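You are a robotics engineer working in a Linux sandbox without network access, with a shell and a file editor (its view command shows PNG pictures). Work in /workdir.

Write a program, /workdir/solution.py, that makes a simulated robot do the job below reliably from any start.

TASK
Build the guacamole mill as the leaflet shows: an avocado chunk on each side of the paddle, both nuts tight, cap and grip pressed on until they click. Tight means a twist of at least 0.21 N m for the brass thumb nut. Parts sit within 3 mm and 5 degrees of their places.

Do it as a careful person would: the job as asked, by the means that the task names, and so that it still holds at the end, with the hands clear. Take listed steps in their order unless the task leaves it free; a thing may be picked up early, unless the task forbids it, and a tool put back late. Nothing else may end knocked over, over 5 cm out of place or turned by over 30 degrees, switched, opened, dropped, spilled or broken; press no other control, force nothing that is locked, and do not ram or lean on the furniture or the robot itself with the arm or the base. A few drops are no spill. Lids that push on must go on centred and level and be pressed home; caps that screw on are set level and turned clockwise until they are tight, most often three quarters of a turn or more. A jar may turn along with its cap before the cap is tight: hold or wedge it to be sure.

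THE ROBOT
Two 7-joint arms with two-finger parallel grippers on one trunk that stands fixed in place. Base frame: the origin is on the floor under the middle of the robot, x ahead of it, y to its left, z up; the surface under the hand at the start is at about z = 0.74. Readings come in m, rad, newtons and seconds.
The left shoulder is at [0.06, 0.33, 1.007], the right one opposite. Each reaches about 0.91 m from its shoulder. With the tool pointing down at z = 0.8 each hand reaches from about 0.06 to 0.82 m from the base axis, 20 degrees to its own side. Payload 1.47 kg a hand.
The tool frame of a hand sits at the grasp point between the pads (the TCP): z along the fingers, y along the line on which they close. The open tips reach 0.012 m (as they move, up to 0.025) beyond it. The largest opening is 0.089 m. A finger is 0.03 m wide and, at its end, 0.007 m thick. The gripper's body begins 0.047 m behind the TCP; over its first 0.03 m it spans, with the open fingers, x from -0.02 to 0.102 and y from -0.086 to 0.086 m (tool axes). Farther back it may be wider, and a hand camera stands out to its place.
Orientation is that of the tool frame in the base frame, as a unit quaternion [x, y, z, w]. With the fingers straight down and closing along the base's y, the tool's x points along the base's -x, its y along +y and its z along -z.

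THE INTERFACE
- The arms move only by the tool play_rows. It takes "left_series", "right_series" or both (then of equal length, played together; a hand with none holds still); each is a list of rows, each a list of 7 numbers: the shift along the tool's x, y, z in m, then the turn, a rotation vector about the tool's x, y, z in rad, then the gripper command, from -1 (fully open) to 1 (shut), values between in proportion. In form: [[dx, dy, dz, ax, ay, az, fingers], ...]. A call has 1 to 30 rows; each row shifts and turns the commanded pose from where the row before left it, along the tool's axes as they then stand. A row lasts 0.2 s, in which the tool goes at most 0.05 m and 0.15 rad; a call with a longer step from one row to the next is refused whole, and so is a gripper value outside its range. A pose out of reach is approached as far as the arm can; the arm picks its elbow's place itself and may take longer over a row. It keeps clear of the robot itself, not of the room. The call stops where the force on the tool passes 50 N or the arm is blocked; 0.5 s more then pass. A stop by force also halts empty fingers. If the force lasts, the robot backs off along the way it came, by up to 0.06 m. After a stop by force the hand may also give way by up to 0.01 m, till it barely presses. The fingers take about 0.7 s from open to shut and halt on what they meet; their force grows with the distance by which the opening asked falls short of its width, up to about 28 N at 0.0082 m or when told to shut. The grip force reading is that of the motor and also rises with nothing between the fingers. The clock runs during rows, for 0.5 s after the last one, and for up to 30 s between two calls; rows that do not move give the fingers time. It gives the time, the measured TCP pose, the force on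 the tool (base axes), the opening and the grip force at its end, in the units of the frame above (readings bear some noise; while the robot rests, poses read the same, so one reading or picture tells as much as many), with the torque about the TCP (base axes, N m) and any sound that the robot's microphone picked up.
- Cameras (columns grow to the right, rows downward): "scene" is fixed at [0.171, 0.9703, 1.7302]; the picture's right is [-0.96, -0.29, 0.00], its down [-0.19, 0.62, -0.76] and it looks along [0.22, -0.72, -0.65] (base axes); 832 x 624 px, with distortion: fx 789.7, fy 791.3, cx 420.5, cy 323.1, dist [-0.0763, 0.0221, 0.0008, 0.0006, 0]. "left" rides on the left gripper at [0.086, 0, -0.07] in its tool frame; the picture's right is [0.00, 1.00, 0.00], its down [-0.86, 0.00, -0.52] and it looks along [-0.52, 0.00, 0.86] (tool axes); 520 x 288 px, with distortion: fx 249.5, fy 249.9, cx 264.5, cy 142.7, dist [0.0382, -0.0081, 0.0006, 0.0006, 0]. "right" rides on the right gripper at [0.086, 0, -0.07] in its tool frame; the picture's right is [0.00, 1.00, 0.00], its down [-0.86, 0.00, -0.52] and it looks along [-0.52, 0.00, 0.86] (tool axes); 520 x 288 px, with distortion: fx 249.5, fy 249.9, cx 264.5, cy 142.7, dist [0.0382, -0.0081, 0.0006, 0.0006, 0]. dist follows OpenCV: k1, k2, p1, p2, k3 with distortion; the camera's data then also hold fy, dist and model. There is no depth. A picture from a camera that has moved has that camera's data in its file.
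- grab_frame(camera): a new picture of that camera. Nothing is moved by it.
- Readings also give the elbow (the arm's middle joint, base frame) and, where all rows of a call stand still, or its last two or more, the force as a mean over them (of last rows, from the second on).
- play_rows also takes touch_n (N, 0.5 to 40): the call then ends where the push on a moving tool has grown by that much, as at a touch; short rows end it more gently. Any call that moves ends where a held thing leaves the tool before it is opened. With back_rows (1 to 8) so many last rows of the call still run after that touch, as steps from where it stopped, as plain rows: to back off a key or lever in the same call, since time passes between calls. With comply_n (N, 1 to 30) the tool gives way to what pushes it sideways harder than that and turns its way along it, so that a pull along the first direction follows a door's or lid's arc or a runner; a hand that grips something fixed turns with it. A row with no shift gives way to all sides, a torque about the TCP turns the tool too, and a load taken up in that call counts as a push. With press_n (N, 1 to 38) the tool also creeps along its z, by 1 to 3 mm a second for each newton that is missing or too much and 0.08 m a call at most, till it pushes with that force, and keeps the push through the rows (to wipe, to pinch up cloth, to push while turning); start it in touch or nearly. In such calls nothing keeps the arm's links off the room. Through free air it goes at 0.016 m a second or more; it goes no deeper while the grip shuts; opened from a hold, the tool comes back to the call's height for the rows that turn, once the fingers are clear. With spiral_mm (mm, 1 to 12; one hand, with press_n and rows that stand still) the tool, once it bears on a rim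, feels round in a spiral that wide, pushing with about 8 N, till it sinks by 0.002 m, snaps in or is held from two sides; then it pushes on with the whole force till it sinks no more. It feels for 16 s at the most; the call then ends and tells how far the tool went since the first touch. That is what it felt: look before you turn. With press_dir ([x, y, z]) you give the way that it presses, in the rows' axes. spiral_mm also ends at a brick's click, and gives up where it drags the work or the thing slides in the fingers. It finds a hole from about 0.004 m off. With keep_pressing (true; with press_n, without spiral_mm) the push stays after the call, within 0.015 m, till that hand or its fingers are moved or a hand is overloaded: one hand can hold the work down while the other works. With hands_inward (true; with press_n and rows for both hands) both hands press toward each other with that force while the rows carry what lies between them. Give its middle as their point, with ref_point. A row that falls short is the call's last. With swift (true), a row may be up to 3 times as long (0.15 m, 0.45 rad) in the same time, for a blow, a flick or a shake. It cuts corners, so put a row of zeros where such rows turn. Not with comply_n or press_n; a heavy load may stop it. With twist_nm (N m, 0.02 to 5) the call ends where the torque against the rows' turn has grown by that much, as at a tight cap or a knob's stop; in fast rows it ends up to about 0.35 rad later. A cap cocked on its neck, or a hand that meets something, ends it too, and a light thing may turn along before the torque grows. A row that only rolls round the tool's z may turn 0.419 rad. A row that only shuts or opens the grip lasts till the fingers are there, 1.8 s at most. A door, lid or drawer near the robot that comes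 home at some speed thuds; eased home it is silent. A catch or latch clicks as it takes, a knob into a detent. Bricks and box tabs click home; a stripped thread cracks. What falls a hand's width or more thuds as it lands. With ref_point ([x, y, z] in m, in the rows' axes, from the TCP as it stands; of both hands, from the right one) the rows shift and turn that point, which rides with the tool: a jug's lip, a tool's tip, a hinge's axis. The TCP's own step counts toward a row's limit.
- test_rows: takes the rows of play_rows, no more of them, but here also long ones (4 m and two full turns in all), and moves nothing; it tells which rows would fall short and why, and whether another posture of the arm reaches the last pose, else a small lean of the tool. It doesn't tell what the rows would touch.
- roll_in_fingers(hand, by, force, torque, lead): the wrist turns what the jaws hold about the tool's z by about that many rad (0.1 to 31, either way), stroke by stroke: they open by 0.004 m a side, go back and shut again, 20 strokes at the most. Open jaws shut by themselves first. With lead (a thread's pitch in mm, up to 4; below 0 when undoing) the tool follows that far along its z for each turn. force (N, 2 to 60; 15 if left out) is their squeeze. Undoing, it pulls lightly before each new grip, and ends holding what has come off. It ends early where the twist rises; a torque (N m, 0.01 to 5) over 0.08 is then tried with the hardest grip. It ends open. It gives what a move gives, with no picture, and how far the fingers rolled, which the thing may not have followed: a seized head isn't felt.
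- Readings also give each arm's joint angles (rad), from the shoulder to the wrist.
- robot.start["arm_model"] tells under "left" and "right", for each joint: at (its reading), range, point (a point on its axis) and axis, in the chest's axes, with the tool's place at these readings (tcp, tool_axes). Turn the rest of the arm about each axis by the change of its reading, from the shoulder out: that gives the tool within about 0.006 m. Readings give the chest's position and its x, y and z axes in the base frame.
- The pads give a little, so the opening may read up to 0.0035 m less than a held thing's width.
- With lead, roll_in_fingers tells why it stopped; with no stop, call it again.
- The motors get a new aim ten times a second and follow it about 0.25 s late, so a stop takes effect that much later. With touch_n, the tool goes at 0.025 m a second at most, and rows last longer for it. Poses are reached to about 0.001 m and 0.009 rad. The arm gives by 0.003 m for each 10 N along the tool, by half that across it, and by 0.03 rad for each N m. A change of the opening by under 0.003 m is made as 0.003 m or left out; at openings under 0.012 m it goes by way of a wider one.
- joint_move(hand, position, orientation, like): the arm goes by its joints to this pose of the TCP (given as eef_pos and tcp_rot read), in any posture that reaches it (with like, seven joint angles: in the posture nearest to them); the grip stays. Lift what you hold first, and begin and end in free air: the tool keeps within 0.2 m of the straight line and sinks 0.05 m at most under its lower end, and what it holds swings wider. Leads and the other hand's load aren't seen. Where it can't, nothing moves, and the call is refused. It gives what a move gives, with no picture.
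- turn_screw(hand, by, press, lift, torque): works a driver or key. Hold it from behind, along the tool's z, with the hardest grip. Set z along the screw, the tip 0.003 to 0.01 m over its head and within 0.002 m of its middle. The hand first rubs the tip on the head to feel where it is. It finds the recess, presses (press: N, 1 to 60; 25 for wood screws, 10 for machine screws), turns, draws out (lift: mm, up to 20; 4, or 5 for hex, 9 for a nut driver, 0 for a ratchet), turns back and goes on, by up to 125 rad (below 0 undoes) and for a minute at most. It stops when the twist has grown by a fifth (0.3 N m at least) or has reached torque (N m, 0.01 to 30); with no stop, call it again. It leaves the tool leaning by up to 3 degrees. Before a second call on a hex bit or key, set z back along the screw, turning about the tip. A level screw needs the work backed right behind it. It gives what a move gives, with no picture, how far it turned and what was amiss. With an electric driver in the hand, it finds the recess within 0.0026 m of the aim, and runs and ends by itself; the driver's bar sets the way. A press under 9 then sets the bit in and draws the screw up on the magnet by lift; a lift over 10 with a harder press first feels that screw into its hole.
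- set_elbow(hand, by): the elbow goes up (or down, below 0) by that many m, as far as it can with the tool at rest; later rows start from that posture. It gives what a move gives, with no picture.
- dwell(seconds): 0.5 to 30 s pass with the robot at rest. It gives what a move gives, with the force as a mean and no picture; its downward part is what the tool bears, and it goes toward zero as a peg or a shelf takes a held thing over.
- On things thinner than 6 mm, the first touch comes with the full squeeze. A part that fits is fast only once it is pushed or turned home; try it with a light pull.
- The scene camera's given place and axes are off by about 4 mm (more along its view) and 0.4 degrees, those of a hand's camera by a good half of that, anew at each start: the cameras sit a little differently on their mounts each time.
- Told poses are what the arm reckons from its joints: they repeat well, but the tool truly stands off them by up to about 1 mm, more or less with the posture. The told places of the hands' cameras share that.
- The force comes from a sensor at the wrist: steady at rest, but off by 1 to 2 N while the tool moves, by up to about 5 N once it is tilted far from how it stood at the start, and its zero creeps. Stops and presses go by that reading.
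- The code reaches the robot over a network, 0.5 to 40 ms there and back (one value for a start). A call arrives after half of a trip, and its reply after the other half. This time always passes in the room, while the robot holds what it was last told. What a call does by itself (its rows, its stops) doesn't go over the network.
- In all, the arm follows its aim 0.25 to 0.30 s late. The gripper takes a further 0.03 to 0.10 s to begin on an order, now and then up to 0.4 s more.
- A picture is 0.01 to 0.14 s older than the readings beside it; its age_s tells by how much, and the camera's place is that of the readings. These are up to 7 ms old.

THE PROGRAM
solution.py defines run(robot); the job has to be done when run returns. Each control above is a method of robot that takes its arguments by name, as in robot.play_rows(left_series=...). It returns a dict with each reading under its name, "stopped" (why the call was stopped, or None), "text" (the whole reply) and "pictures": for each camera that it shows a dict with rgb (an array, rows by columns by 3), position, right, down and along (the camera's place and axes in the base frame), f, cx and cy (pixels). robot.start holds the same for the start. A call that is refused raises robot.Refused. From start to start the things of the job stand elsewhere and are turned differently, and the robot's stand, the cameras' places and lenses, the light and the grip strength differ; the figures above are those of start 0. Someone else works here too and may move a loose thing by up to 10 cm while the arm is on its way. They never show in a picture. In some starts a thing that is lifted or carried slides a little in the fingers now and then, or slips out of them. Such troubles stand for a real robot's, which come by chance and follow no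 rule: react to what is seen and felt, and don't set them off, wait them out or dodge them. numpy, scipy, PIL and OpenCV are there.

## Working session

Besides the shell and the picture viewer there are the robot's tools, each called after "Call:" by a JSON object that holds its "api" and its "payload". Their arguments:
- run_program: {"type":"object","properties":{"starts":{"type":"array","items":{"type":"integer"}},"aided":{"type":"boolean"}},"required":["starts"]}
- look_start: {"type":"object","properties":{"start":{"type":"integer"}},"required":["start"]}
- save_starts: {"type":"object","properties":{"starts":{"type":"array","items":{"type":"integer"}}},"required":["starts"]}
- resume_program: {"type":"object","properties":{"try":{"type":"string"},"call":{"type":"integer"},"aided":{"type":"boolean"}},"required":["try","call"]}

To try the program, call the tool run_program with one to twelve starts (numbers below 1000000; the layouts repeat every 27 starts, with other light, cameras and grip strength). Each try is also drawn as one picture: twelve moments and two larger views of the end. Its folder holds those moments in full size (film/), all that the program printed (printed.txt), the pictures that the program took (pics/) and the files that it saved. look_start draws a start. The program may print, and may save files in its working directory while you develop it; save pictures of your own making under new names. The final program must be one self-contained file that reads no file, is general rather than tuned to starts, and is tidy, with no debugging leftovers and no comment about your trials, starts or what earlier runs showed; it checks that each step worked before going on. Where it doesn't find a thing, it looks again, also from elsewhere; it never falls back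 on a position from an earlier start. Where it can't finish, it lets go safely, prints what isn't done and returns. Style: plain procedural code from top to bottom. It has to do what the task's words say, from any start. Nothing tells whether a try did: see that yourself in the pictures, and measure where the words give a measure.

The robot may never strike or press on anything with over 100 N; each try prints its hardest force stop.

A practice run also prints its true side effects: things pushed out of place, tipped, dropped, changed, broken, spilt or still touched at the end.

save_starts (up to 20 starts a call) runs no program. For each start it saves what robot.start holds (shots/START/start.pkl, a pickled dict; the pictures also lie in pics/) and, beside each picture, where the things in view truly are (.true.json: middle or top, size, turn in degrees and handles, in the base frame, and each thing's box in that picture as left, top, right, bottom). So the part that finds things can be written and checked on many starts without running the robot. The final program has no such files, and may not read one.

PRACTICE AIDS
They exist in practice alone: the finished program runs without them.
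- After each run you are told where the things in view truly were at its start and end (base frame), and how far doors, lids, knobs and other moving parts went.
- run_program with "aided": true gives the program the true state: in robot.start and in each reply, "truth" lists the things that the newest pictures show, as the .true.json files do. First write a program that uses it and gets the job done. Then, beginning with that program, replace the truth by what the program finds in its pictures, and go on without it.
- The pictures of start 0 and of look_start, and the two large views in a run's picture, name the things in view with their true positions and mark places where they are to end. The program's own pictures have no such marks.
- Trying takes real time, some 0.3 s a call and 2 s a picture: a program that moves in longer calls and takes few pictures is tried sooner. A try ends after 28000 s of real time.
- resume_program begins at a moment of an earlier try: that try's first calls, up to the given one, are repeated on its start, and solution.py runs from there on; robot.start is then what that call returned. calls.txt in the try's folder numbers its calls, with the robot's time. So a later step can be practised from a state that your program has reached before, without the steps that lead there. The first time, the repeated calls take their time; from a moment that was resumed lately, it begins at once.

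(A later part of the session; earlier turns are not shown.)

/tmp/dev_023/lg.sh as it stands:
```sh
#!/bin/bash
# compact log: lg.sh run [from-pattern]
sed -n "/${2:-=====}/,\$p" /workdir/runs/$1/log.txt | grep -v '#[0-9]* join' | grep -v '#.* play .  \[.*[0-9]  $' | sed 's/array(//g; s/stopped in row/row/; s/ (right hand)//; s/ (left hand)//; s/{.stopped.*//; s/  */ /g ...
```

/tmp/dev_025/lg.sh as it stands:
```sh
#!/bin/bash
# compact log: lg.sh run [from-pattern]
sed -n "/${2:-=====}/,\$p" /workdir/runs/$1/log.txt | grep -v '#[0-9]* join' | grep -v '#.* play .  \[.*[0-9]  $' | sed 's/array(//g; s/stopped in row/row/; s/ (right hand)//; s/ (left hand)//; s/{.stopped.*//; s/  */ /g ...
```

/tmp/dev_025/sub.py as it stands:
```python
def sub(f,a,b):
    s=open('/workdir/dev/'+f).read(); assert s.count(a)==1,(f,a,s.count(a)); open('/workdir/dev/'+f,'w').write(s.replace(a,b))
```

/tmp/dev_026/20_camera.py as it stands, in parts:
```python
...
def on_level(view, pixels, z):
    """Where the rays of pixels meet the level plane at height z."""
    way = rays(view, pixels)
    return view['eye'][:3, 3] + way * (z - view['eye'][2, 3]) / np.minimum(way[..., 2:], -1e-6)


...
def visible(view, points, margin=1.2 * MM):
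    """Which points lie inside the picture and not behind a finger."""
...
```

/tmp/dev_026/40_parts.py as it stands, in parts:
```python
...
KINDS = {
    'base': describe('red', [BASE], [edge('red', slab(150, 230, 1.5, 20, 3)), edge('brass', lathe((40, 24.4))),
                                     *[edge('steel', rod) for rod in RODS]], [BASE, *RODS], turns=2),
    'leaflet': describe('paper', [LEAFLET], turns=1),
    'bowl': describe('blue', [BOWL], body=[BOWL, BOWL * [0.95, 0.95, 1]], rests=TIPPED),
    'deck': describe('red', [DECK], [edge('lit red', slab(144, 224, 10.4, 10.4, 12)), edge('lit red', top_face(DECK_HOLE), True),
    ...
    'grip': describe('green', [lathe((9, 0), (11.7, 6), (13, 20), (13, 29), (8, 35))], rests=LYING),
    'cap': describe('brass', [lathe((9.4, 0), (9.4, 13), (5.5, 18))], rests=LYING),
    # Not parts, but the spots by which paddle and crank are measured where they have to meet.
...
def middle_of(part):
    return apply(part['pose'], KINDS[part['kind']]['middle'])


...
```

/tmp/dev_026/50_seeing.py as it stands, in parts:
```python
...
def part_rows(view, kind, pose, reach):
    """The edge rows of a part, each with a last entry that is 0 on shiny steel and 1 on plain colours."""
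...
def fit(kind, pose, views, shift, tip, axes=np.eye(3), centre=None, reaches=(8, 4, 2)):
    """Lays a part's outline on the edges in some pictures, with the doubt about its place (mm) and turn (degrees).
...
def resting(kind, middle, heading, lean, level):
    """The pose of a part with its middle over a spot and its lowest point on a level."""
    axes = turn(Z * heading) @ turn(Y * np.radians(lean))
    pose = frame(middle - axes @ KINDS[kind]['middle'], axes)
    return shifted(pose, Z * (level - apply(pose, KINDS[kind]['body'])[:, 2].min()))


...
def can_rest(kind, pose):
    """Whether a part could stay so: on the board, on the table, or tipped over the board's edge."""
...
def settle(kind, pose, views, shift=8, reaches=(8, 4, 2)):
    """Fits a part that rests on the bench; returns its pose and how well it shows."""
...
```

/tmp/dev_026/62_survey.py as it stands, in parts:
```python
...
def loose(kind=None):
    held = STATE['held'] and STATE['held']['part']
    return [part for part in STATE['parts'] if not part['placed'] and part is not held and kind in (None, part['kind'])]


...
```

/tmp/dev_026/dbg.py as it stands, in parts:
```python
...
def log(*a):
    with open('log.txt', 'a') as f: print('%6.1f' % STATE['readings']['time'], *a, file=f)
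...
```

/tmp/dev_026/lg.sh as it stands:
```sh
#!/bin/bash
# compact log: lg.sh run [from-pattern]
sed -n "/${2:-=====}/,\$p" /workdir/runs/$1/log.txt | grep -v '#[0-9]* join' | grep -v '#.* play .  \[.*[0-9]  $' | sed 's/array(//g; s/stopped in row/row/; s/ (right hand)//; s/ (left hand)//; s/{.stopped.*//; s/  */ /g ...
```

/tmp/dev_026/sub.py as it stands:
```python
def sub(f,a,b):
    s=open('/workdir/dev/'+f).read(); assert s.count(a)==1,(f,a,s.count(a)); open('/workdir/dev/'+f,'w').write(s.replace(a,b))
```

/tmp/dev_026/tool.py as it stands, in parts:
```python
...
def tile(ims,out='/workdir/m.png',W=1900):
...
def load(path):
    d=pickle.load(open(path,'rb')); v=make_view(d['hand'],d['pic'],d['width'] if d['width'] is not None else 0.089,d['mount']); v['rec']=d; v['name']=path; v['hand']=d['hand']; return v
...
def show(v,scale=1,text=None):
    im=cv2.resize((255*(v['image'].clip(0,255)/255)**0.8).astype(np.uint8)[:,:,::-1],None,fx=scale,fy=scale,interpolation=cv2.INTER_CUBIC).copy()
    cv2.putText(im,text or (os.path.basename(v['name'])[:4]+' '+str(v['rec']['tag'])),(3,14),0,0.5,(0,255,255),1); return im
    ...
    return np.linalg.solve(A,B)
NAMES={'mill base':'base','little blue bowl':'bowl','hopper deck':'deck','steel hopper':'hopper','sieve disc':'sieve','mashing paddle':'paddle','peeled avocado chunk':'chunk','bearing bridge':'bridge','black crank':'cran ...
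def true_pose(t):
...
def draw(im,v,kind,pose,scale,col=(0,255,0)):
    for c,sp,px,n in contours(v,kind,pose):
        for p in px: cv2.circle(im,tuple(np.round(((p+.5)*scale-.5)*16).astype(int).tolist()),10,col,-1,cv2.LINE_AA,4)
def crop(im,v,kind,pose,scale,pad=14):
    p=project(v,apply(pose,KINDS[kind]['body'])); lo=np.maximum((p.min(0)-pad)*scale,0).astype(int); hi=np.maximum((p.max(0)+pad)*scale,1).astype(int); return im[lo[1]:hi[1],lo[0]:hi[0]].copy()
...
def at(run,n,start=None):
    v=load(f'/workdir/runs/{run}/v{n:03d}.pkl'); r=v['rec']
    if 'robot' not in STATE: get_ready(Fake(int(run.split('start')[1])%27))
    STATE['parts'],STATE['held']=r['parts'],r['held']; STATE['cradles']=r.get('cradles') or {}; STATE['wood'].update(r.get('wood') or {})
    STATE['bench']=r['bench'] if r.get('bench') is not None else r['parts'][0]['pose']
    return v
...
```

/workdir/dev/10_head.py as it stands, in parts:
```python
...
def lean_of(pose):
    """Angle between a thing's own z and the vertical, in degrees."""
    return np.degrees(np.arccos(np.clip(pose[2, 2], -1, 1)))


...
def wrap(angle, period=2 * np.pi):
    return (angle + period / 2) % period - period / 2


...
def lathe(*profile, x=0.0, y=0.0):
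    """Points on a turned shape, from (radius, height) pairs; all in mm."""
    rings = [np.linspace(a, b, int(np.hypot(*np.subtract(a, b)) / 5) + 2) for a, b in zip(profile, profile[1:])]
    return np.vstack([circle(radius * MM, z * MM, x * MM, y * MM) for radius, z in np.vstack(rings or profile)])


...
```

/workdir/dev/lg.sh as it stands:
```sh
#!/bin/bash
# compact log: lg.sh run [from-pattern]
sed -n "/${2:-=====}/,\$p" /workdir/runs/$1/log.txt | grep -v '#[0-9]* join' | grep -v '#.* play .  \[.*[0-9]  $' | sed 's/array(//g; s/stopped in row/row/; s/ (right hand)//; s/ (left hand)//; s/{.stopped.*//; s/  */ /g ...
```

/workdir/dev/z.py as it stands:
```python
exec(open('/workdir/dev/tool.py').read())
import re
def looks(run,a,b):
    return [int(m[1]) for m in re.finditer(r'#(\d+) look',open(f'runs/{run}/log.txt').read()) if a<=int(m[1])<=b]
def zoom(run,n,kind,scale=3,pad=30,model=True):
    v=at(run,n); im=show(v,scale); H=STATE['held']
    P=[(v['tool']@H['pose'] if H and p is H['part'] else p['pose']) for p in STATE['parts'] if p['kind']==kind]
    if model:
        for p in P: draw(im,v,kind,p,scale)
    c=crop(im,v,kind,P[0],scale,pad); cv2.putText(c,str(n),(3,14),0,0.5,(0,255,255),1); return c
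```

View /workdir/m.png

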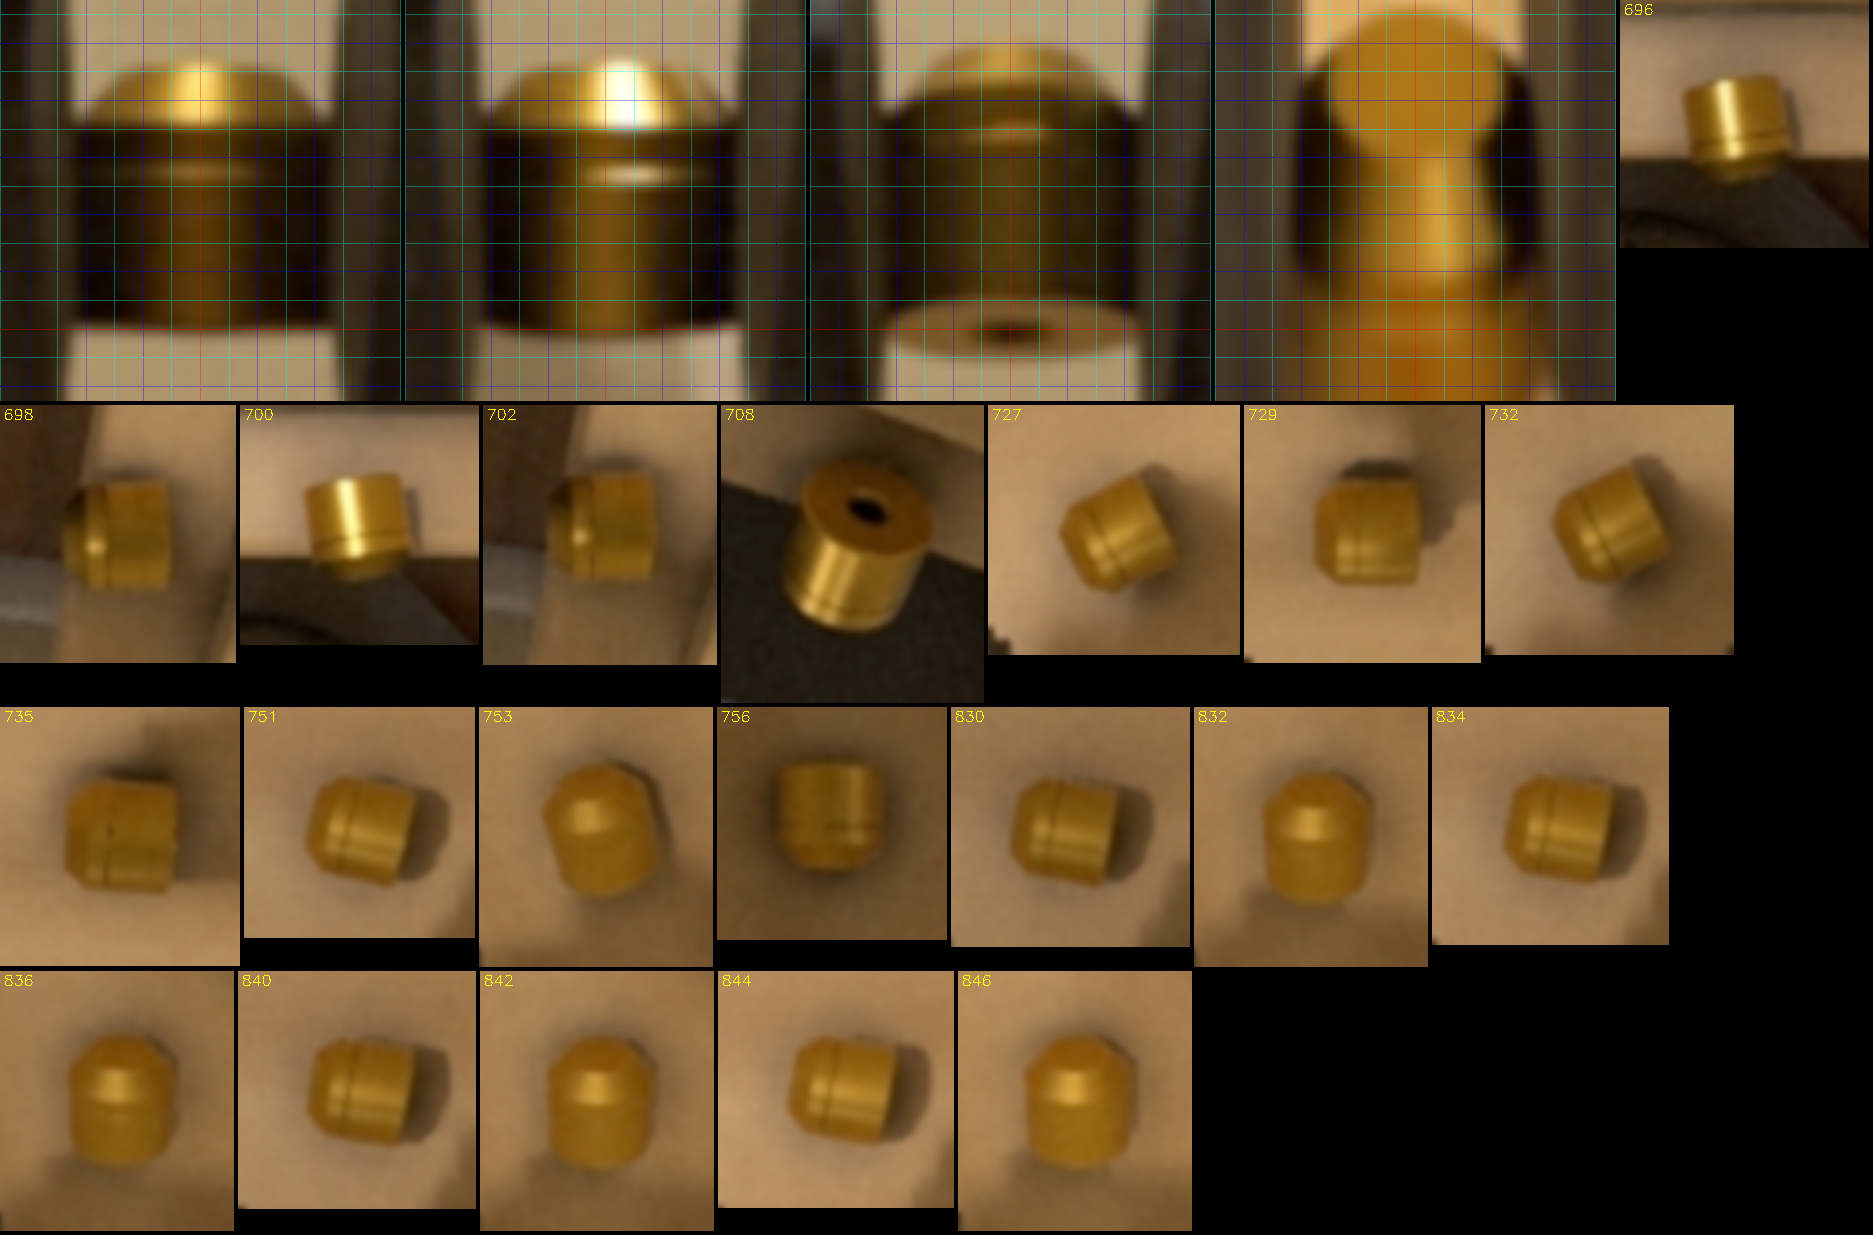

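```bash
cd /workdir; python3 - <<'E'
exec(open('/workdir/dev/sub.py').read())
sub('40_parts.py',"lathe((9.4, 0), (9.4, 13), (5.5, 18))","lathe((9, 0), (9, 14), (6, 18))")
E
cat > /tmp/c3.py <<'E'
exec(open('/workdir/dev/z.py').read())
import time
for run,sets in (('026_start113',([696],[696,698],[700,702],[727],[727,729],[732],[751],[751,753],[830,832])),('026_start140',([589],[589,592],[633])),('026_start84',([551],)),('025_start93',None)):
    if sets is None:
        t=open(f'runs/{run}/log.txt').read(); sets=[[int(m[1])] for m in re.finditer(r'#(\d+) look \w+\n[ \d.]+(close look cap)',t)]
    for S in sets:
        V=[at(run,n) for n in S]; p=loose('cap')[0]; t0=time.time()
        out=[]
        for lean,level in KINDS['cap']['rests']:
            for h in np.arange(0,2*np.pi,np.pi/6 if lean else 7):
                pose=resting('cap',middle_of(p),h,lean,level)
                if can_rest('cap',pose):
                    q,s=settle('cap',pose,V,4,(6,3,2)); q,s=settle('cap',q,V,2,(3,2))
                    out.append((round(s,2),lean,round(np.degrees(np.arctan2(q[1,2],q[0,2]))) if lean else 0,round(fit('cap',q,V,(.1,.1,.1),(.1,.1,.1),reaches=(2,))[1],2)))
        out.sort(reverse=True); u=[]
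        for o in out:
            if not any(o[1]==k[1] and abs(wrap(o[2]-k[2],360))<8 for k in u): u.append(o)
        print(run,S,u[:5],'%.1fs'%(time.time()-t0))
E
python3 /tmp/c3.py | sed 's/np.float64//g'
```

```text
026_start113 [696] [((0.77), 90, 11, (0.81)), ((0.71), 90, -81, (0.79)), ((0.7), 90, 100, (0.79)), ((0.66), 90, -171, (0.89)), ((0.61), 0, 0, (0.64))] 0.1s
026_start113 [696, 698] [((0.83), 90, 10, (0.82)), ((0.8), 90, 0, (0.77)), ((0.78), 90, -170, (0.92)), ((0.74), 90, -74, (0.75)), ((0.7), 90, 100, (0.69))] 0.2s
026_start113 [700, 702] [((0.83), 90, 13, (0.84)), ((0.79), 90, 3, (0.75)), ((0.78), 90, -169, (0.92)), ((0.72), 90, -82, (0.73)), ((0.71), 90, 99, (0.68))] 0.1s
026_start113 [727] [((0.83), 90, 88, (0.86)), ((0.79), 90, -8, (0.84)), ((0.76), 90, -85, (0.66)), ((0.75), 90, 176, (0.72)), ((0.73), 90, -102, (0.71))] 0.1s
026_start113 [727, 729] [((0.84), 90, 88, (0.86)), ((0.7), 90, -96, (0.62)), ((0.7), 90, -174, (0.64)), ((0.68), 90, 176, (0.57)), ((0.68), 90, -4, (0.64))] 0.2s
026_start113 [732] [((0.81), 90, 100, (0.77)), ((0.8), 90, 87, (0.8)), ((0.78), 90, -94, (0.75)), ((0.75), 90, -3, (0.71)), ((0.73), 90, -80, (0.77))] 0.1s
026_start113 [751] [((0.81), 90, 76, (0.81)), ((0.71), 90, 166, (0.65)), ((0.71), 90, -13, (0.7)), ((0.71), 90, -103, (0.57)), ((0.69), 0, 0, (0.65))] 0.1s
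026_start113 [751, 753] [((0.87), 90, 76, (0.91)), ((0.83), 90, -104, (0.76)), ((0.8), 90, -115, (0.72)), ((0.79), 0, 0, (0.67)), ((0.69), 90, 154, (0.59))] 0.2s
026_start113 [830, 832] [((0.86), 90, 79, (0.88)), ((0.81), 90, -104, (0.73)), ((0.79), 0, 0, (0.65)), ((0.71), 90, 161, (0.66)), ((0.71), 90, -78, (0.59))] 0.2s
026_start140 [589] [((0.77), 90, 8, (0.85)), ((0.74), 90, -83, (0.83)), ((0.73), 90, 99, (0.87)), ((0.67), 90, -172, (0.9)), ((0.61), 0, 0, (0.64))] 0.1s
026_start140 [589, 592] [((0.74), 90, 9, (0.72)), ((0.71), 90, -171, (0.87)), ((0.66), 90, 99, (0.68)), ((0.66), 0, 0, (0.71)), ((0.65), 90, -7, (0.63))] 0.2s
026_start140 [633] [((0.77), 90, 9, (0.81)), ((0.74), 90, -83, (0.83)), ((0.73), 90, 97, (0.86)), ((0.66), 90, -170, (0.87)), ((0.63), 0, 0, (0.62))] 0.1s
026_start84 [551] [((0.92), 0, 0, (1.0)), ((0.76), 90, 5, (0.79)), ((0.75), 90, 115, (0.76)), ((0.74), 90, 176, (0.79)), ((0.74), 90, 92, (0.79))] 0.1s
025_start93 [133] [((0.77), 0, 0, (0.88)), ((0.64), 90, -86, (0.72)), ((0.61), 90, 84, (0.7)), ((0.61), 90, 2, (0.66)), ((0.6), 90, 140, (0.62))] 0.1s
025_start93 [662] [((0.95), 0, 0, (1.0)), ((0.78), 90, 144, (0.79)), ((0.78), 90, -122, (0.79)), ((0.76), 90, 59, (0.76)), ((0.76), 90, 9, (0.76))] 0.1s
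```

```bash
cd /workdir; cat > /tmp/c3.py <<'E'
exec(open('/workdir/dev/z.py').read())
import time
def snug(kind,pose,V):
    rows=np.vstack([part_rows(v,kind,pose,2) for v in V]); off=rows[:,6]-np.clip(np.median(rows[:,6]),-.5,.5)
    return np.mean(rows[:,7]*np.exp(-(off/0.7)**2))
for run,sets in (('026_start113',([696],[696,698],[700,702],[727],[727,729],[732],[751],[751,753],[830,832])),('026_start140',([589],[589,592],[633],[633,636],[704],[704,707])),('026_start84',([551],)),('025_start93',None)):
    if sets is None:
        t=open(f'runs/{run}/log.txt').read(); sets=[[int(m[1])] for m in re.finditer(r'#(\d+) look \w+\n[ \d.]+(close look cap)',t)]
    for S in sets:
        V=[at(run,n) for n in S]; p=loose('cap')[0]; t0=time.time()
        out=[]
        for lean,level in KINDS['cap']['rests']:
            for h in np.arange(0,2*np.pi,np.pi/6 if lean else 7):
                pose=resting('cap',middle_of(p),h,lean,level)
                if can_rest('cap',pose):
                    q,s=settle('cap',pose,V,4,(6,3,2)); q,s=settle('cap',q,V,2,(3,2))
                    out.append((round(snug('cap',q,V),2),lean,round(np.degrees(np.arctan2(q[1,2],q[0,2]))) if lean else 0))
        out.sort(reverse=True); u=[]
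        for o in out:
            if not any(o[1]==k[1] and abs(wrap(o[2]-k[2],360))<8 for k in u): u.append(o)
        print(run,S,u[:5],'%.1fs'%(time.time()-t0))
E
python3 /tmp/c3.py | sed 's/np.float64//g'
```

```text
026_start113 [696] [((0.7), 90, -171), ((0.66), 90, 10), ((0.6), 90, -81), ((0.59), 90, 100), ((0.44), 0, 0)] 0.1s
026_start113 [696, 698] [((0.58), 90, -170), ((0.49), 90, 14), ((0.44), 0, 0), ((0.43), 90, -74), ((0.41), 90, 100)] 0.2s
026_start113 [700, 702] [((0.64), 90, -169), ((0.54), 90, -178), ((0.53), 90, 13), ((0.44), 90, 99), ((0.44), 90, 3)] 0.1s
026_start113 [727] [((0.74), 90, 88), ((0.59), 90, 176), ((0.58), 90, -3), ((0.5), 90, -93), ((0.42), 90, -85)] 0.1s
026_start113 [727, 729] [((0.61), 90, 88), ((0.47), 90, -4), ((0.44), 90, -93), ((0.4), 90, 176), ((0.33), 0, 0)] 0.2s
026_start113 [732] [((0.69), 90, 87), ((0.64), 90, -3), ((0.59), 90, 178), ((0.55), 90, -94), ((0.44), 90, 100)] 0.1s
026_start113 [751] [((0.68), 90, 76), ((0.6), 90, -13), ((0.58), 90, 166), ((0.5), 90, -103), ((0.39), 0, 0)] 0.1s
026_start113 [751, 753] [((0.68), 90, 76), ((0.44), 90, -104), ((0.43), 0, 0), ((0.4), 90, -115), ((0.37), 90, 167)] 0.1s
026_start113 [830, 832] [((0.68), 90, 79), ((0.47), 0, 0), ((0.44), 90, 168), ((0.44), 90, -99), ((0.42), 90, -12)] 0.1s
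026_start140 [589] [((0.73), 90, -172), ((0.66), 90, 8), ((0.64), 90, -83), ((0.58), 90, 99), ((0.47), 0, 0)] 0.1s
026_start140 [589, 592] [((0.61), 90, -171), ((0.53), 90, -83), ((0.49), 90, 99), ((0.49), 90, 9), ((0.46), 0, 0)] 0.2s
026_start140 [633] [((0.7), 90, -170), ((0.69), 90, -83), ((0.63), 90, 100), ((0.56), 90, 9), ((0.47), 0, 0)] 0.1s
026_start140 [633, 636] [((0.64), 90, -170), ((0.5), 90, -81), ((0.49), 0, 0), ((0.45), 90, 11), ((0.44), 90, 99)] 0.2s
026_start140 [704] [((0.68), 90, -79), ((0.68), 90, -170), ((0.6), 90, 9), ((0.58), 90, 102), ((0.52), 0, 0)] 0.1s
026_start140 [704, 707] [((0.61), 90, -169), ((0.47), 0, 0), ((0.45), 90, 102), ((0.43), 90, -80), ((0.37), 90, 13)] 0.2s
026_start84 [551] [((0.9), 0, 0), ((0.45), 90, 140), ((0.45), 90, 5), ((0.44), 90, 38), ((0.43), 90, 115)] 0.1s
025_start93 [133] [((0.72), 0, 0), ((0.41), 90, 2), ((0.38), 90, 118), ((0.37), 90, -117), ((0.36), 90, 140)] 0.1s
025_start93 [662] [((0.92), 0, 0), ((0.44), 90, -122), ((0.43), 90, 38), ((0.41), 90, 144), ((0.41), 90, 119)] 0.1s
```

```bash
cd /workdir; W=200 dev/lg.sh 026_start113 "nut checkpoint 469" | sed '/crank checkpoint/q' | grep -v "play . {'touch_n': 8}" | head -70; cat > /tmp/c3.py <<'E'
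exec(open('/workdir/dev/z.py').read())
run='026_start113'; ims=[]
for n in looks(run,469,545):
    v=at(run,n); P=[p for p in loose('nut')]
    if not P or not visible(v,middle_of(P[0])[None])[0]: continue
    T=[(t['centre'],t['tilt']) for t in v['rec']['truth'] if t['name']=='brass thumb nut' and t['centre'][2]<0.8]
    print(n,T)
    im=show(v,4); a=crop(im,v,'nut',P[0]['pose'],4,16); cv2.putText(a,str(n),(3,14),0,0.5,(0,255,255),1); ims.append(a)
tile(ims)
E
python3 /tmp/c3.py
```

```text
 960.8 ===== nut checkpoint 469 real 74026
 963.9 #471 look right
 963.9 close look nut [(0.65, [ 0.2706, -0.4923, 0.7497]), 25)]
 968.8 #473 look right
 968.8 close look nut [(0.71, [ 0.2685, -0.4909, 0.7497]), 28)]
 975.0 #475 look right
 975.0 close look nut [(0.65, [ 0.2679, -0.4908, 0.7497]), 28)]
 980.0 #477 look right
 980.0 close look nut [(0.7, [ 0.2683, -0.4902, 0.7494]), 29)]
 980.0 aside nut right 5.3 0.051000000000000004
 989.1 #480 look right
 989.1 hover nut 0.96 [-0.0011 -0.0005 -0.0011] 26
 992.2 #482 play r {'touch_n': 4} [ 0.265 -0.4946 0.7917] F [-0.8, -0.4, 0.5] T [0.04, -0.1, -0.02] w 0.0512 0.1 
 994.1 #483 play r {'touch_n': 4} [ 0.2644 -0.4952 0.7716] F [-0.8, 0.0, 1.0] T [-0.03, -0.09, -0.03] w 0.0512 0.1 
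 995.3 #485 look right
 995.3 in hand 0.62 [-0. 0.0001 -0.0009] [-0.0575 0.1571 0.0243]
1007.2 #492 look right
1007.2 in hand 0.79 [-0.0001 -0.0001 0. ] [-0.2075 0.5807 -0.0145]
1007.2 in hand 0.71 [-0.0001 -0.0001 0. ] [-0.1858 1.7792 0.0013]
1012.2 #494 play r {'touch_n': 4} [ 0.6578 -0.4311 0.7682] F [-0.4, -0.3, -0.2] T [0.02, -0.07, -0.03] w 0.0292 28.5 
1012.2 height -0.0015 [ 0.0003 -0.0006] False
1016.0 ===== nut checkpoint 497 real 74100
1018.6 #499 look right
1018.6 close look nut [(0.85, [ 0.6495, -0.4285, 0.747 ]), 0)]
1021.3 #501 look right
1021.3 close look nut [(0.76, [ 0.6496, -0.4284, 0.7475]), 180)]
1025.7 #503 look right
1025.7 close look nut [(0.79, [ 0.6493, -0.4283, 0.747 ]), 0)]
1028.5 #505 look right
1028.5 close look nut [(0.73, [ 0.6495, -0.4283, 0.7472]), 180)]
1028.5 SETBACK there is no way to move the nut aside
1028.5 #506 look right
1028.5 #507 look left
1028.5 ===== nut checkpoint 507 real 74123
1033.1 #509 look right
1033.1 close look nut [(0.78, [ 0.6495, -0.4286, 0.747 ]), 0)]
1035.8 #511 look right
1035.8 close look nut [(0.74, [ 0.6497, -0.4286, 0.7473]), 179)]
1040.3 #513 look right
1040.3 close look nut [(0.8, [ 0.6494, -0.4285, 0.747 ]), 0)]
1043.0 #515 look right
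1043.0 close look nut [(0.71, [ 0.6497, -0.4285, 0.7473]), 180)]
1043.0 SETBACK there is no way to move the nut aside
1043.0 #516 look right
1043.0 #517 look left
1043.0 ===== nut checkpoint 517 real 74145
1047.6 #519 look right
1047.6 close look nut [(0.82, [ 0.6495, -0.4282, 0.747 ]), 0)]
1050.3 #521 look right
1050.3 close look nut [(0.73, [ 0.6496, -0.4282, 0.7473]), 180)]
1054.7 #523 look right
1054.7 close look nut [(0.79, [ 0.6497, -0.4284, 0.747 ]), 0)]
1057.4 #525 look right
1057.4 close look nut [(0.74, [ 0.6499, -0.4284, 0.7472]), 179)]
1057.4 SETBACK there is no way to move the nut aside
1057.4 #526 look right
1057.4 #527 look left
1057.4 ===== nut checkpoint 527 real 74168
1062.0 #529 look right
1062.0 close look nut [(0.82, [ 0.6493, -0.4284, 0.747 ]), 0)]
1064.7 #531 look right
1064.7 close look nut [(0.74, [ 0.6496, -0.4284, 0.7475]), 180)]
1069.2 #533 look right
1069.2 close look nut [(0.77, [ 0.6496, -0.428 , 0.747 ]), 0)]
1071.9 #535 look right
1071.9 close look nut [(0.71, [ 0.6498, -0.428 , 0.7474]), 180)]
1071.9 SETBACK there is no way to move the nut aside
1071.9 #536 look right
1071.9 #537 look left
1071.9 ===== nut checkpoint 537 real 74192
471 [([0.269, -0.491, 0.749], 28)]
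473 [([0.269, -0.491, 0.749], 28)]
475 [([0.269, -0.491, 0.749], 28)]
477 [([0.269, -0.491, 0.749], 28)]
480 [([0.269, -0.491, 0.749], 28)]
499 [([0.651, -0.429, 0.747], 0)]
501 [([0.651, -0.429, 0.747], 0)]
503 [([0.651, -0.429, 0.747], 0)]
505 [([0.651, -0.429, 0.747], 0)]
506 [([0.651, -0.429, 0.747], 0)]
509 [([0.651, -0.429, 0.747], 0)]
511 [([0.651, -0.429, 0.747], 0)]
513 [([0.651, -0.429, 0.747], 0)]
515 [([0.651, -0.429, 0.747], 0)]
516 [([0.651, -0.429, 0.747], 0)]
519 [([0.651, -0.429, 0.747], 0)]
521 [([0.651, -0.429, 0.747], 0)]
523 [([0.651, -0.429, 0.747], 0)]
525 [([0.651, -0.429, 0.747], 0)]
526 [([0.651, -0.429, 0.747], 0)]
529 [([0.651, -0.429, 0.747], 0)]
531 [([0.651, -0.429, 0.747], 0)]
533 [([0.651, -0.429, 0.747], 0)]
535 [([0.651, -0.429, 0.747], 0)]
536 [([0.651, -0.429, 0.747], 0)]
539 [([0.651, -0.429, 0.747], 0)]
541 [([0.651, -0.429, 0.747], 0)]
543 [([0.651, -0.429, 0.747], 0)]
```

View /workdir/m.png

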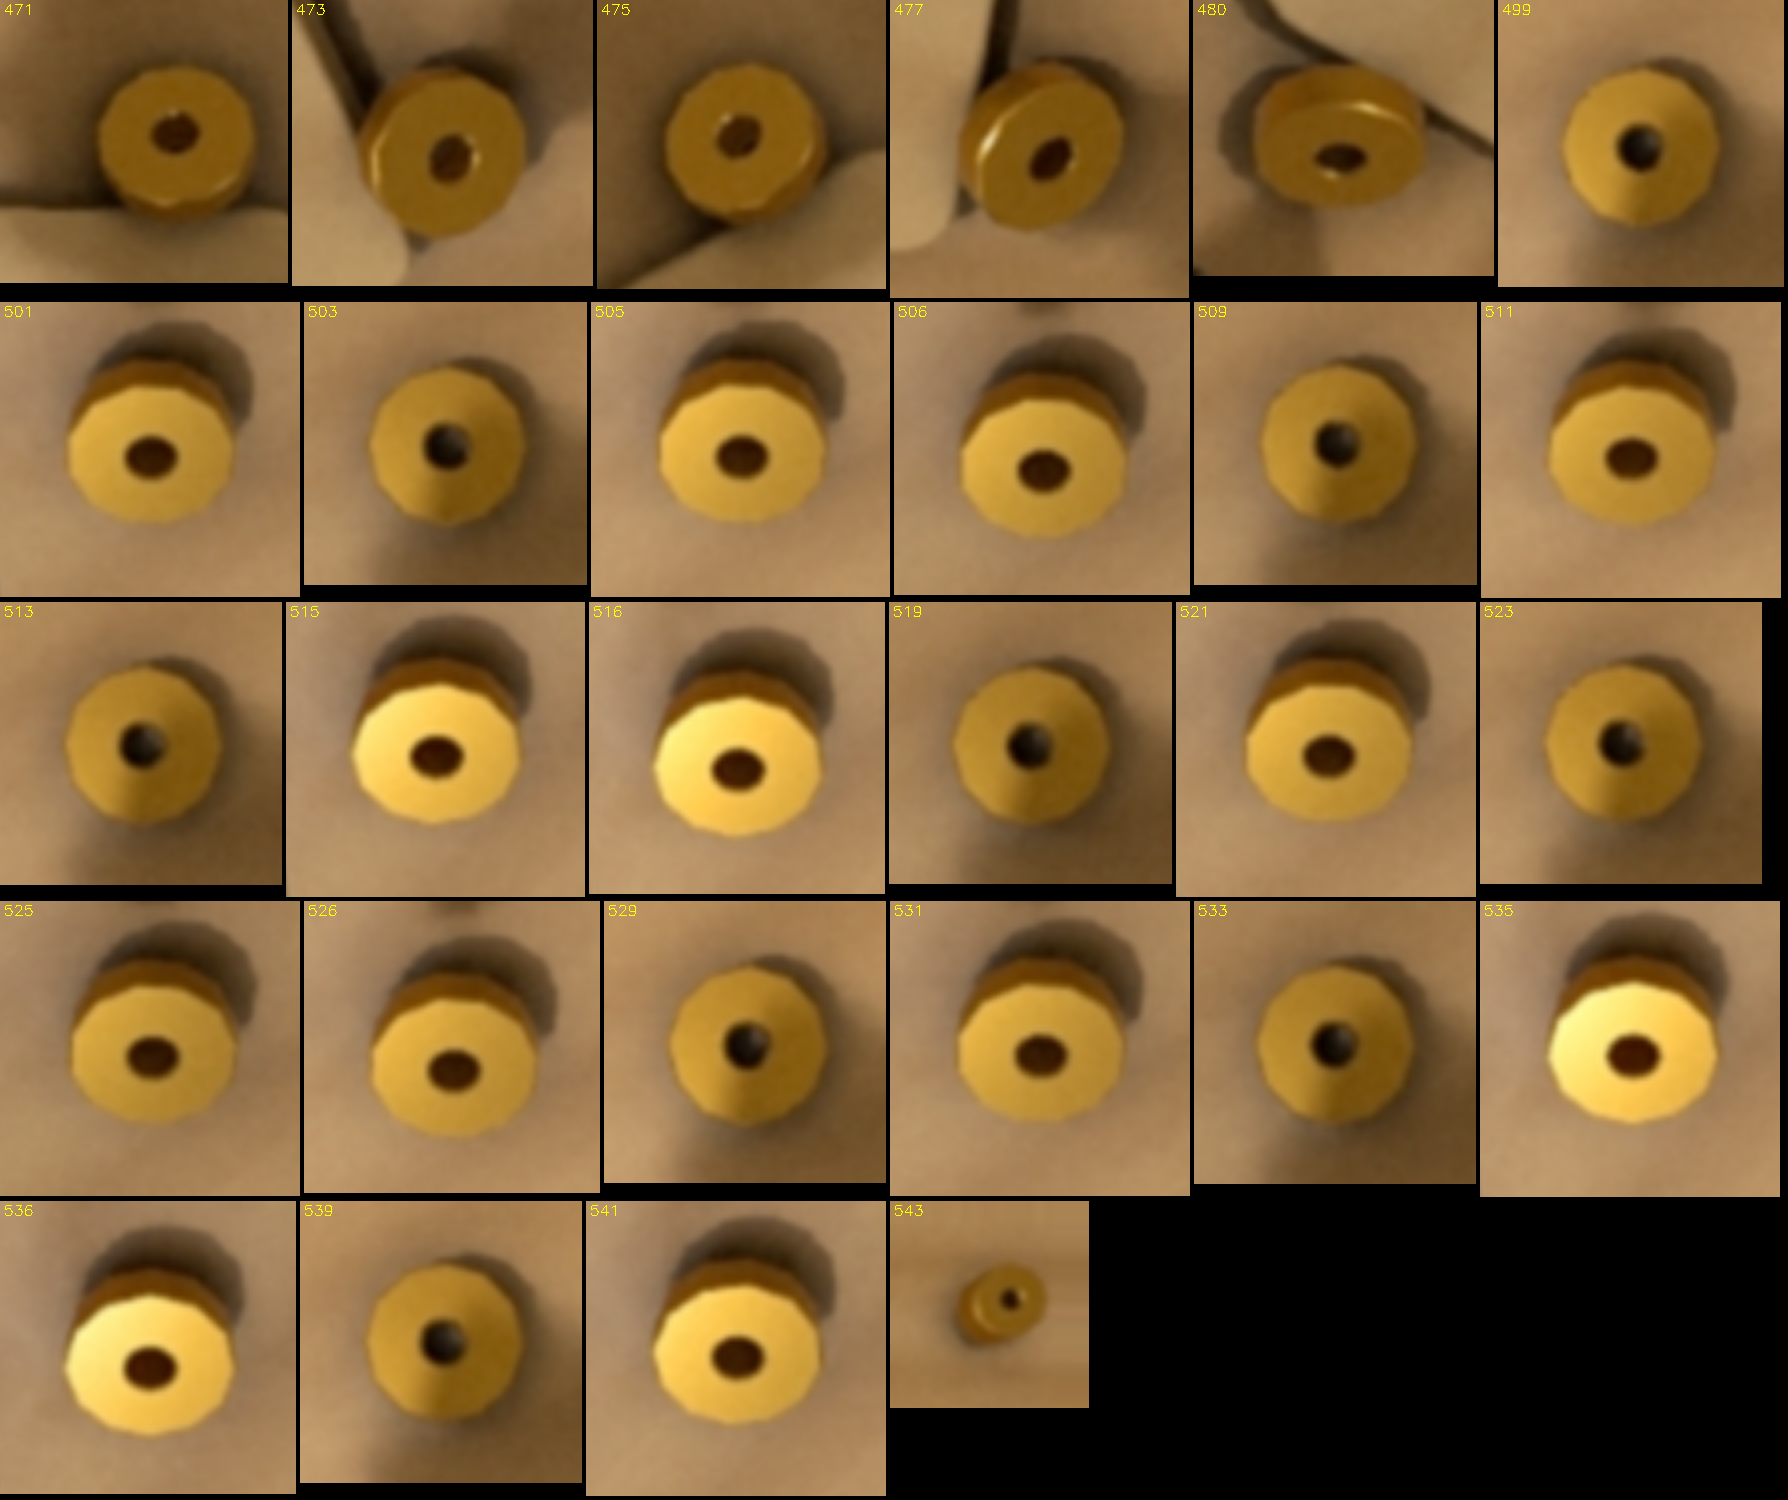

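```bash
cd /workdir; cat > /tmp/c4.py <<'E'
exec(open('/workdir/dev/z.py').read())
SETS=[]
for run in sorted(glob.glob('runs/02[3-6]_*')):
    run=run[5:]
    if not os.path.exists(f'runs/{run}/log.txt'): continue
    t=open(f'runs/{run}/log.txt').read()
    N=[int(m[1]) for m in re.finditer(r'#(\d+) look \w+\n[ \d.]+close look nut',t)]
    for a,b in zip(N,N[1:]):
        va,vb=at(run,a),at(run,b)
        if b-a<7 and va['eye'][2,2]<-0.9 and vb['eye'][2,2]>-0.89:
            spot=on_level(vb,vb['lens'][:2,2],0.75)
            T=[x for x in vb['rec']['truth'] or [] if x['name']=='brass thumb nut' and np.linalg.norm(np.array(x['centre'][:2])-spot[:2])<0.03]
            if T: SETS.append((run,a,b,T[0]['centre'],T[0]['tilt']))
pickle.dump(SETS,open('/tmp/nuts.pkl','wb')); print(len(SETS))
E
python3 /tmp/c4.py
cat > /tmp/c3.py <<'E'
exec(open('/workdir/dev/z.py').read())
def snug(kind,pose,V):
    rows=np.vstack([part_rows(v,kind,pose,2) for v in V]); off=rows[:,6]-np.clip(np.median(rows[:,6]),-.5,.5)
    return np.mean(rows[:,7]*np.exp(-(off/0.7)**2))
for run,a,b,c,tilt in pickle.load(open('/tmp/nuts.pkl','rb')):
    V=[at(run,a),at(run,b)]; p=min(loose('nut'),key=lambda p:np.linalg.norm(middle_of(p)-c)); out=[]
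    for lean,level in KINDS['nut']['rests']:
        for h in np.arange(0,2*np.pi,np.pi/6 if lean%180 else 7):
            pose=resting('nut',middle_of(p),h,lean,level)
            if can_rest('nut',pose):
                q,s=settle('nut',pose,V,4,(6,3,2)); q,s=settle('nut',q,V,2,(3,2))
                if can_rest('nut',q): out.append((round(snug('nut',q,V),2),round(lean_of(q)),round(np.degrees(np.arctan2(q[1,2],q[0,2]))) if lean%180 else 0,round(s,2)))
    out.sort(reverse=True); u=[]
    for o in out:
        if not any(abs(o[1]-k[1])<10 and abs(wrap(o[2]-k[2],360))<15 for k in u): u.append(o)
    print(run[4:],a,'true',tilt,'BAD' if not u or abs(u[0][1]-tilt)>12 else '   ',u[:3])
E
python3 /tmp/c3.py | sed 's/np.float64//g; s/[()]//g'
```

```text
40
start107 28 true 90     [0.56, 90, -88, 0.8, 0.48, 90, 90, 0.7, 0.3, 37, -62, 0.57]
start107 54 true 90     [0.74, 90, 0, 0.85, 0.32, 90, -178, 0.51, 0.2, 90, -20, 0.52]
start107 58 true 90     [0.75, 90, 0, 0.88, 0.32, 90, -180, 0.51, 0.26, 90, -164, 0.5]
start107 81 true 0     [0.48, 0, 0, 0.75, 0.45, 180, 0, 0.64, 0.22, 90, -33, 0.41]
start81 29 true 50     [0.52, 51, -91, 0.71, 0.24, 46, 11, 0.44, 0.23, 89, -114, 0.46]
start81 55 true 0     [0.53, 0, 0, 0.78, 0.41, 180, 0, 0.63, 0.19, 90, -38, 0.38]
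start82 26 true 52     [0.55, 54, -179, 0.74, 0.15, 91, 1, 0.31, 0.13, 90, 179, 0.29]
start82 54 true 0     [0.5, 0, 0, 0.75, 0.26, 180, 0, 0.5, 0.18, 90, 114, 0.39]
start86 29 true 30     [0.4, 29, -75, 0.64, 0.31, 27, -92, 0.63, 0.26, 26, -107, 0.58]
start86 55 true 0     [0.64, 0, 0, 0.75, 0.42, 180, 0, 0.59, 0.18, 90, 89, 0.38]
start88 27 true 25     [0.64, 25, -178, 0.79, 0.48, 21, 149, 0.74, 0.16, 90, -139, 0.3]
start88 48 true 0     [0.7, 0, 0, 0.86, 0.52, 180, 0, 0.65, 0.24, 90, -72, 0.5]
start92 29 true 65     [0.65, 65, -2, 0.76, 0.23, 90, -9, 0.51, 0.21, 29, -29, 0.47]
start92 56 true 0     [0.69, 0, 0, 0.81, 0.5, 180, 0, 0.72, 0.21, 90, -82, 0.34]
start95 28 true 90     [0.38, 89, -83, 0.62, 0.38, 60, -67, 0.61, 0.23, 90, 87, 0.55]
start95 55 true 90     [0.58, 91, 90, 0.72, 0.22, 90, -94, 0.48, 0.16, 90, -66, 0.44]
start95 59 true 90     [0.58, 90, 90, 0.72, 0.27, 90, -95, 0.5, 0.19, 90, -72, 0.48]
start95 87 true 0     [0.67, 0, 0, 0.81, 0.4, 180, 0, 0.68, 0.18, 90, 120, 0.32]
start97 27 true 50     [0.69, 50, 1, 0.77, 0.26, 91, 36, 0.51, 0.24, 46, 46, 0.46]
start97 48 true 0     [0.67, 0, 0, 0.82, 0.5, 180, 0, 0.69, 0.22, 90, -69, 0.39]
start93 564 true 0     [0.75, 0, 0, 0.86, 0.5, 180, 0, 0.66, 0.2, 90, 164, 0.5]
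start93 600 true 0     [0.66, 0, 0, 0.9, 0.44, 180, 0, 0.66, 0.19, 90, 43, 0.39]
start113 437 true 0     [0.49, 0, 0, 0.8, 0.42, 179, 0, 0.75, 0.23, 90, -37, 0.4]
start113 471 true 28     [0.54, 30, -72, 0.69, 0.37, 23, -33, 0.65, 0.35, 15, -126, 0.64]
start113 475 true 28     [0.55, 30, -77, 0.72, 0.32, 30, -31, 0.61, 0.31, 13, -102, 0.65]
start113 499 true 0 BAD [0.58, 179, 0, 0.75, 0.39, 0, 0, 0.72, 0.19, 90, -46, 0.39]
start113 503 true 0 BAD [0.54, 179, 0, 0.72, 0.35, 0, 0, 0.69, 0.19, 90, -41, 0.39]
start113 509 true 0 BAD [0.53, 179, 0, 0.74, 0.43, 0, 0, 0.73, 0.18, 90, -34, 0.38]
start113 513 true 0 BAD [0.54, 180, 0, 0.71, 0.4, 0, 0, 0.69, 0.16, 90, -55, 0.35]
start113 519 true 0 BAD [0.6, 179, 0, 0.74, 0.42, 0, 0, 0.7, 0.19, 90, -44, 0.37]
start113 523 true 0 BAD [0.56, 179, 0, 0.73, 0.41, 0, 0, 0.71, 0.22, 90, -43, 0.39]
start113 529 true 0 BAD [0.54, 179, 0, 0.76, 0.38, 0, 0, 0.71, 0.19, 90, -38, 0.38]
start113 533 true 0 BAD [0.57, 179, 0, 0.69, 0.38, 0, 0, 0.66, 0.17, 90, -82, 0.24]
start113 539 true 0 BAD [0.56, 179, 0, 0.74, 0.37, 0, 0, 0.72, 0.18, 90, -49, 0.38]
start140 464 true 0     [0.65, 0, 0, 0.83, 0.48, 180, 0, 0.66, 0.23, 90, -28, 0.39]
start140 499 true 28     [0.6, 27, -75, 0.73, 0.36, 20, -99, 0.66, 0.3, 25, -36, 0.61]
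start140 503 true 28     [0.6, 28, -77, 0.72, 0.43, 28, -60, 0.7, 0.34, 14, -109, 0.64]
start140 526 true 0     [0.48, 0, 0, 0.73, 0.39, 180, 0, 0.61, 0.21, 90, 121, 0.34]
start84 453 true 0     [0.65, 0, 0, 0.9, 0.51, 180, 0, 0.79, 0.19, 90, 77, 0.43]
start84 488 true 0     [0.72, 0, 0, 0.84, 0.56, 180, 0, 0.73, 0.22, 90, -84, 0.37]
```

```bash
cd /workdir; cat > /tmp/c3.py <<'E'
exec(open('/workdir/dev/z.py').read())
def snug(kind,pose,V):
    S=[]
    for v in V:
        q=fit(kind,pose,[v],(2,2,0.01),(.01,.01,.01),reaches=(4,3,2))[0]
        rows=part_rows(v,kind,q,2); off=rows[:,6]-np.clip(np.median(rows[:,6]),-.5,.5)
        S.append(np.mean(rows[:,7]*np.exp(-(off/0.7)**2)))
    return np.mean(S)
ims=[]
for run,a,b,c,tilt in pickle.load(open('/tmp/nuts.pkl','rb')):
    V=[at(run,a),at(run,b)]; p=min(loose('nut'),key=lambda p:np.linalg.norm(middle_of(p)-c)); out=[]
    for lean,level in KINDS['nut']['rests']:
        for h in np.arange(0,2*np.pi,np.pi/6 if lean%180 else 7):
            pose=resting('nut',middle_of(p),h,lean,level)
            if can_rest('nut',pose):
                q,s=settle('nut',pose,V,4,(6,3,2)); q,s=settle('nut',q,V,2,(3,2))
                if can_rest('nut',q): out.append((round(snug('nut',q,V),2),round(lean_of(q)),round(np.degrees(np.arctan2(q[1,2],q[0,2]))) if lean%180 else 0,round(s,2)))
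                if (run[4:],a) in (('start113',499),('start107',81),('start84',453)) and lean%180==0:
                    for v in V:
                        qq=fit('nut',q,[v],(2,2,0.01),(.01,.01,.01),reaches=(4,3,2))[0]; print('      ',lean,(middle_of({'kind':'nut','pose':qq})-c)*1000)
                        im=show(v,5); draw(im,v,'nut',qq,5); ims.append(crop(im,v,'nut',qq,5,10))
    out.sort(reverse=True); u=[]
    for o in out:
        if not any(abs(o[1]-k[1])<10 and abs(wrap(o[2]-k[2],360))<15 for k in u): u.append(o)
    print(run[4:],a,'true',tilt,'BAD' if not u or abs(u[0][1]-tilt)>12 else '   ',u[:2])
tile(ims,W=1400)
E
python3 /tmp/c3.py | sed 's/np.float64//g; s/[()]//g'
```

```text
start107 28 true 90     [0.58, 90, -89, 0.81, 0.49, 90, 90, 0.7]
start107 54 true 90     [0.74, 89, 0, 0.86, 0.32, 90, -178, 0.51]
start107 58 true 90     [0.8, 90, -1, 0.85, 0.28, 90, -180, 0.51]
       180 [-1.0038  1.8265  0.0136]
       180 [-3.7587  1.1316  0.0137]
       0 [-1.2462  1.8238 -0.0957]
       0 [-0.8735  0.2416 -0.0957]
start107 81 true 0     [0.74, 0, 0, 0.75, 0.61, 180, 0, 0.64]
start81 29 true 50     [0.58, 50, -88, 0.72, 0.26, 54, 88, 0.5]
start81 55 true 0     [0.67, 0, 0, 0.78, 0.6, 180, 0, 0.63]
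start82 26 true 52     [0.58, 54, -179, 0.74, 0.2, 90, 154, 0.37]
start82 54 true 0     [0.55, 0, 0, 0.75, 0.43, 180, 0, 0.5]
start86 29 true 30     [0.54, 29, -75, 0.67, 0.38, 27, -92, 0.63]
start86 55 true 0     [0.65, 0, 0, 0.75, 0.61, 180, 0, 0.59]
start88 27 true 25     [0.66, 25, 178, 0.77, 0.48, 21, 149, 0.74]
start88 48 true 0     [0.7, 0, 0, 0.86, 0.55, 180, 0, 0.65]
start92 29 true 65     [0.66, 65, -2, 0.76, 0.24, 90, -9, 0.51]
start92 56 true 0     [0.72, 0, 0, 0.81, 0.53, 180, 0, 0.72]
start95 28 true 90 BAD [0.43, 63, -68, 0.6, 0.42, 89, -84, 0.62]
start95 55 true 90     [0.6, 91, 90, 0.74, 0.28, 90, -94, 0.48]
start95 59 true 90     [0.58, 91, 90, 0.71, 0.26, 90, -95, 0.5]
start95 87 true 0     [0.71, 0, 0, 0.81, 0.59, 180, 0, 0.68]
start97 27 true 50     [0.71, 50, 0, 0.77, 0.27, 91, 36, 0.51]
start97 48 true 0     [0.71, 0, 0, 0.82, 0.51, 180, 0, 0.69]
start93 564 true 0     [0.74, 0, 0, 0.86, 0.49, 180, 0, 0.66]
start93 600 true 0     [0.74, 0, 0, 0.9, 0.7, 180, 0, 0.66]
start113 437 true 0     [0.63, 0, 0, 0.8, 0.58, 179, 0, 0.75]
start113 471 true 28     [0.59, 30, -72, 0.69, 0.39, 21, 30, 0.63]
start113 475 true 28     [0.56, 29, -79, 0.71, 0.32, 13, -102, 0.65]
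       180 [-1.2972  0.5403  1.0345]
       180 [-1.3897  0.872   1.0345]
       0 [-1.5215  0.4466 -0.7553]
       0 [ 0.0013 -0.792  -0.7554]
start113 499 true 0     [0.68, 0, 0, 0.72, 0.61, 179, 0, 0.75]
start113 503 true 0     [0.59, 0, 0, 0.69, 0.58, 179, 0, 0.72]
start113 509 true 0     [0.63, 0, 0, 0.73, 0.59, 179, 0, 0.74]
start113 513 true 0     [0.63, 0, 0, 0.69, 0.57, 180, 0, 0.71]
start113 519 true 0 BAD [0.62, 179, 0, 0.74, 0.62, 0, 0, 0.7]
start113 523 true 0     [0.62, 0, 0, 0.71, 0.6, 179, 0, 0.73]
start113 529 true 0     [0.61, 0, 0, 0.71, 0.58, 179, 0, 0.76]
start113 533 true 0     [0.61, 0, 0, 0.66, 0.57, 179, 0, 0.69]
start113 539 true 0     [0.61, 0, 0, 0.72, 0.58, 179, 0, 0.74]
start140 464 true 0     [0.65, 0, 0, 0.83, 0.51, 180, 0, 0.66]
start140 499 true 28     [0.62, 27, -74, 0.73, 0.39, 20, -99, 0.66]
start140 503 true 28     [0.59, 28, -77, 0.72, 0.46, 28, -60, 0.7]
start140 526 true 0     [0.62, 0, 0, 0.73, 0.47, 180, 0, 0.61]
       180 [0.0641 0.3219 1.8731]
       180 [-0.2944 -0.8304  1.8731]
       0 [-0.1996  0.2432 -0.7456]
       0 [-0.1899  0.8391 -0.7457]
start84 453 true 0     [0.75, 0, 0, 0.9, 0.7, 180, 0, 0.79]
start84 488 true 0     [0.72, 0, 0, 0.84, 0.57, 180, 0, 0.73]
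```

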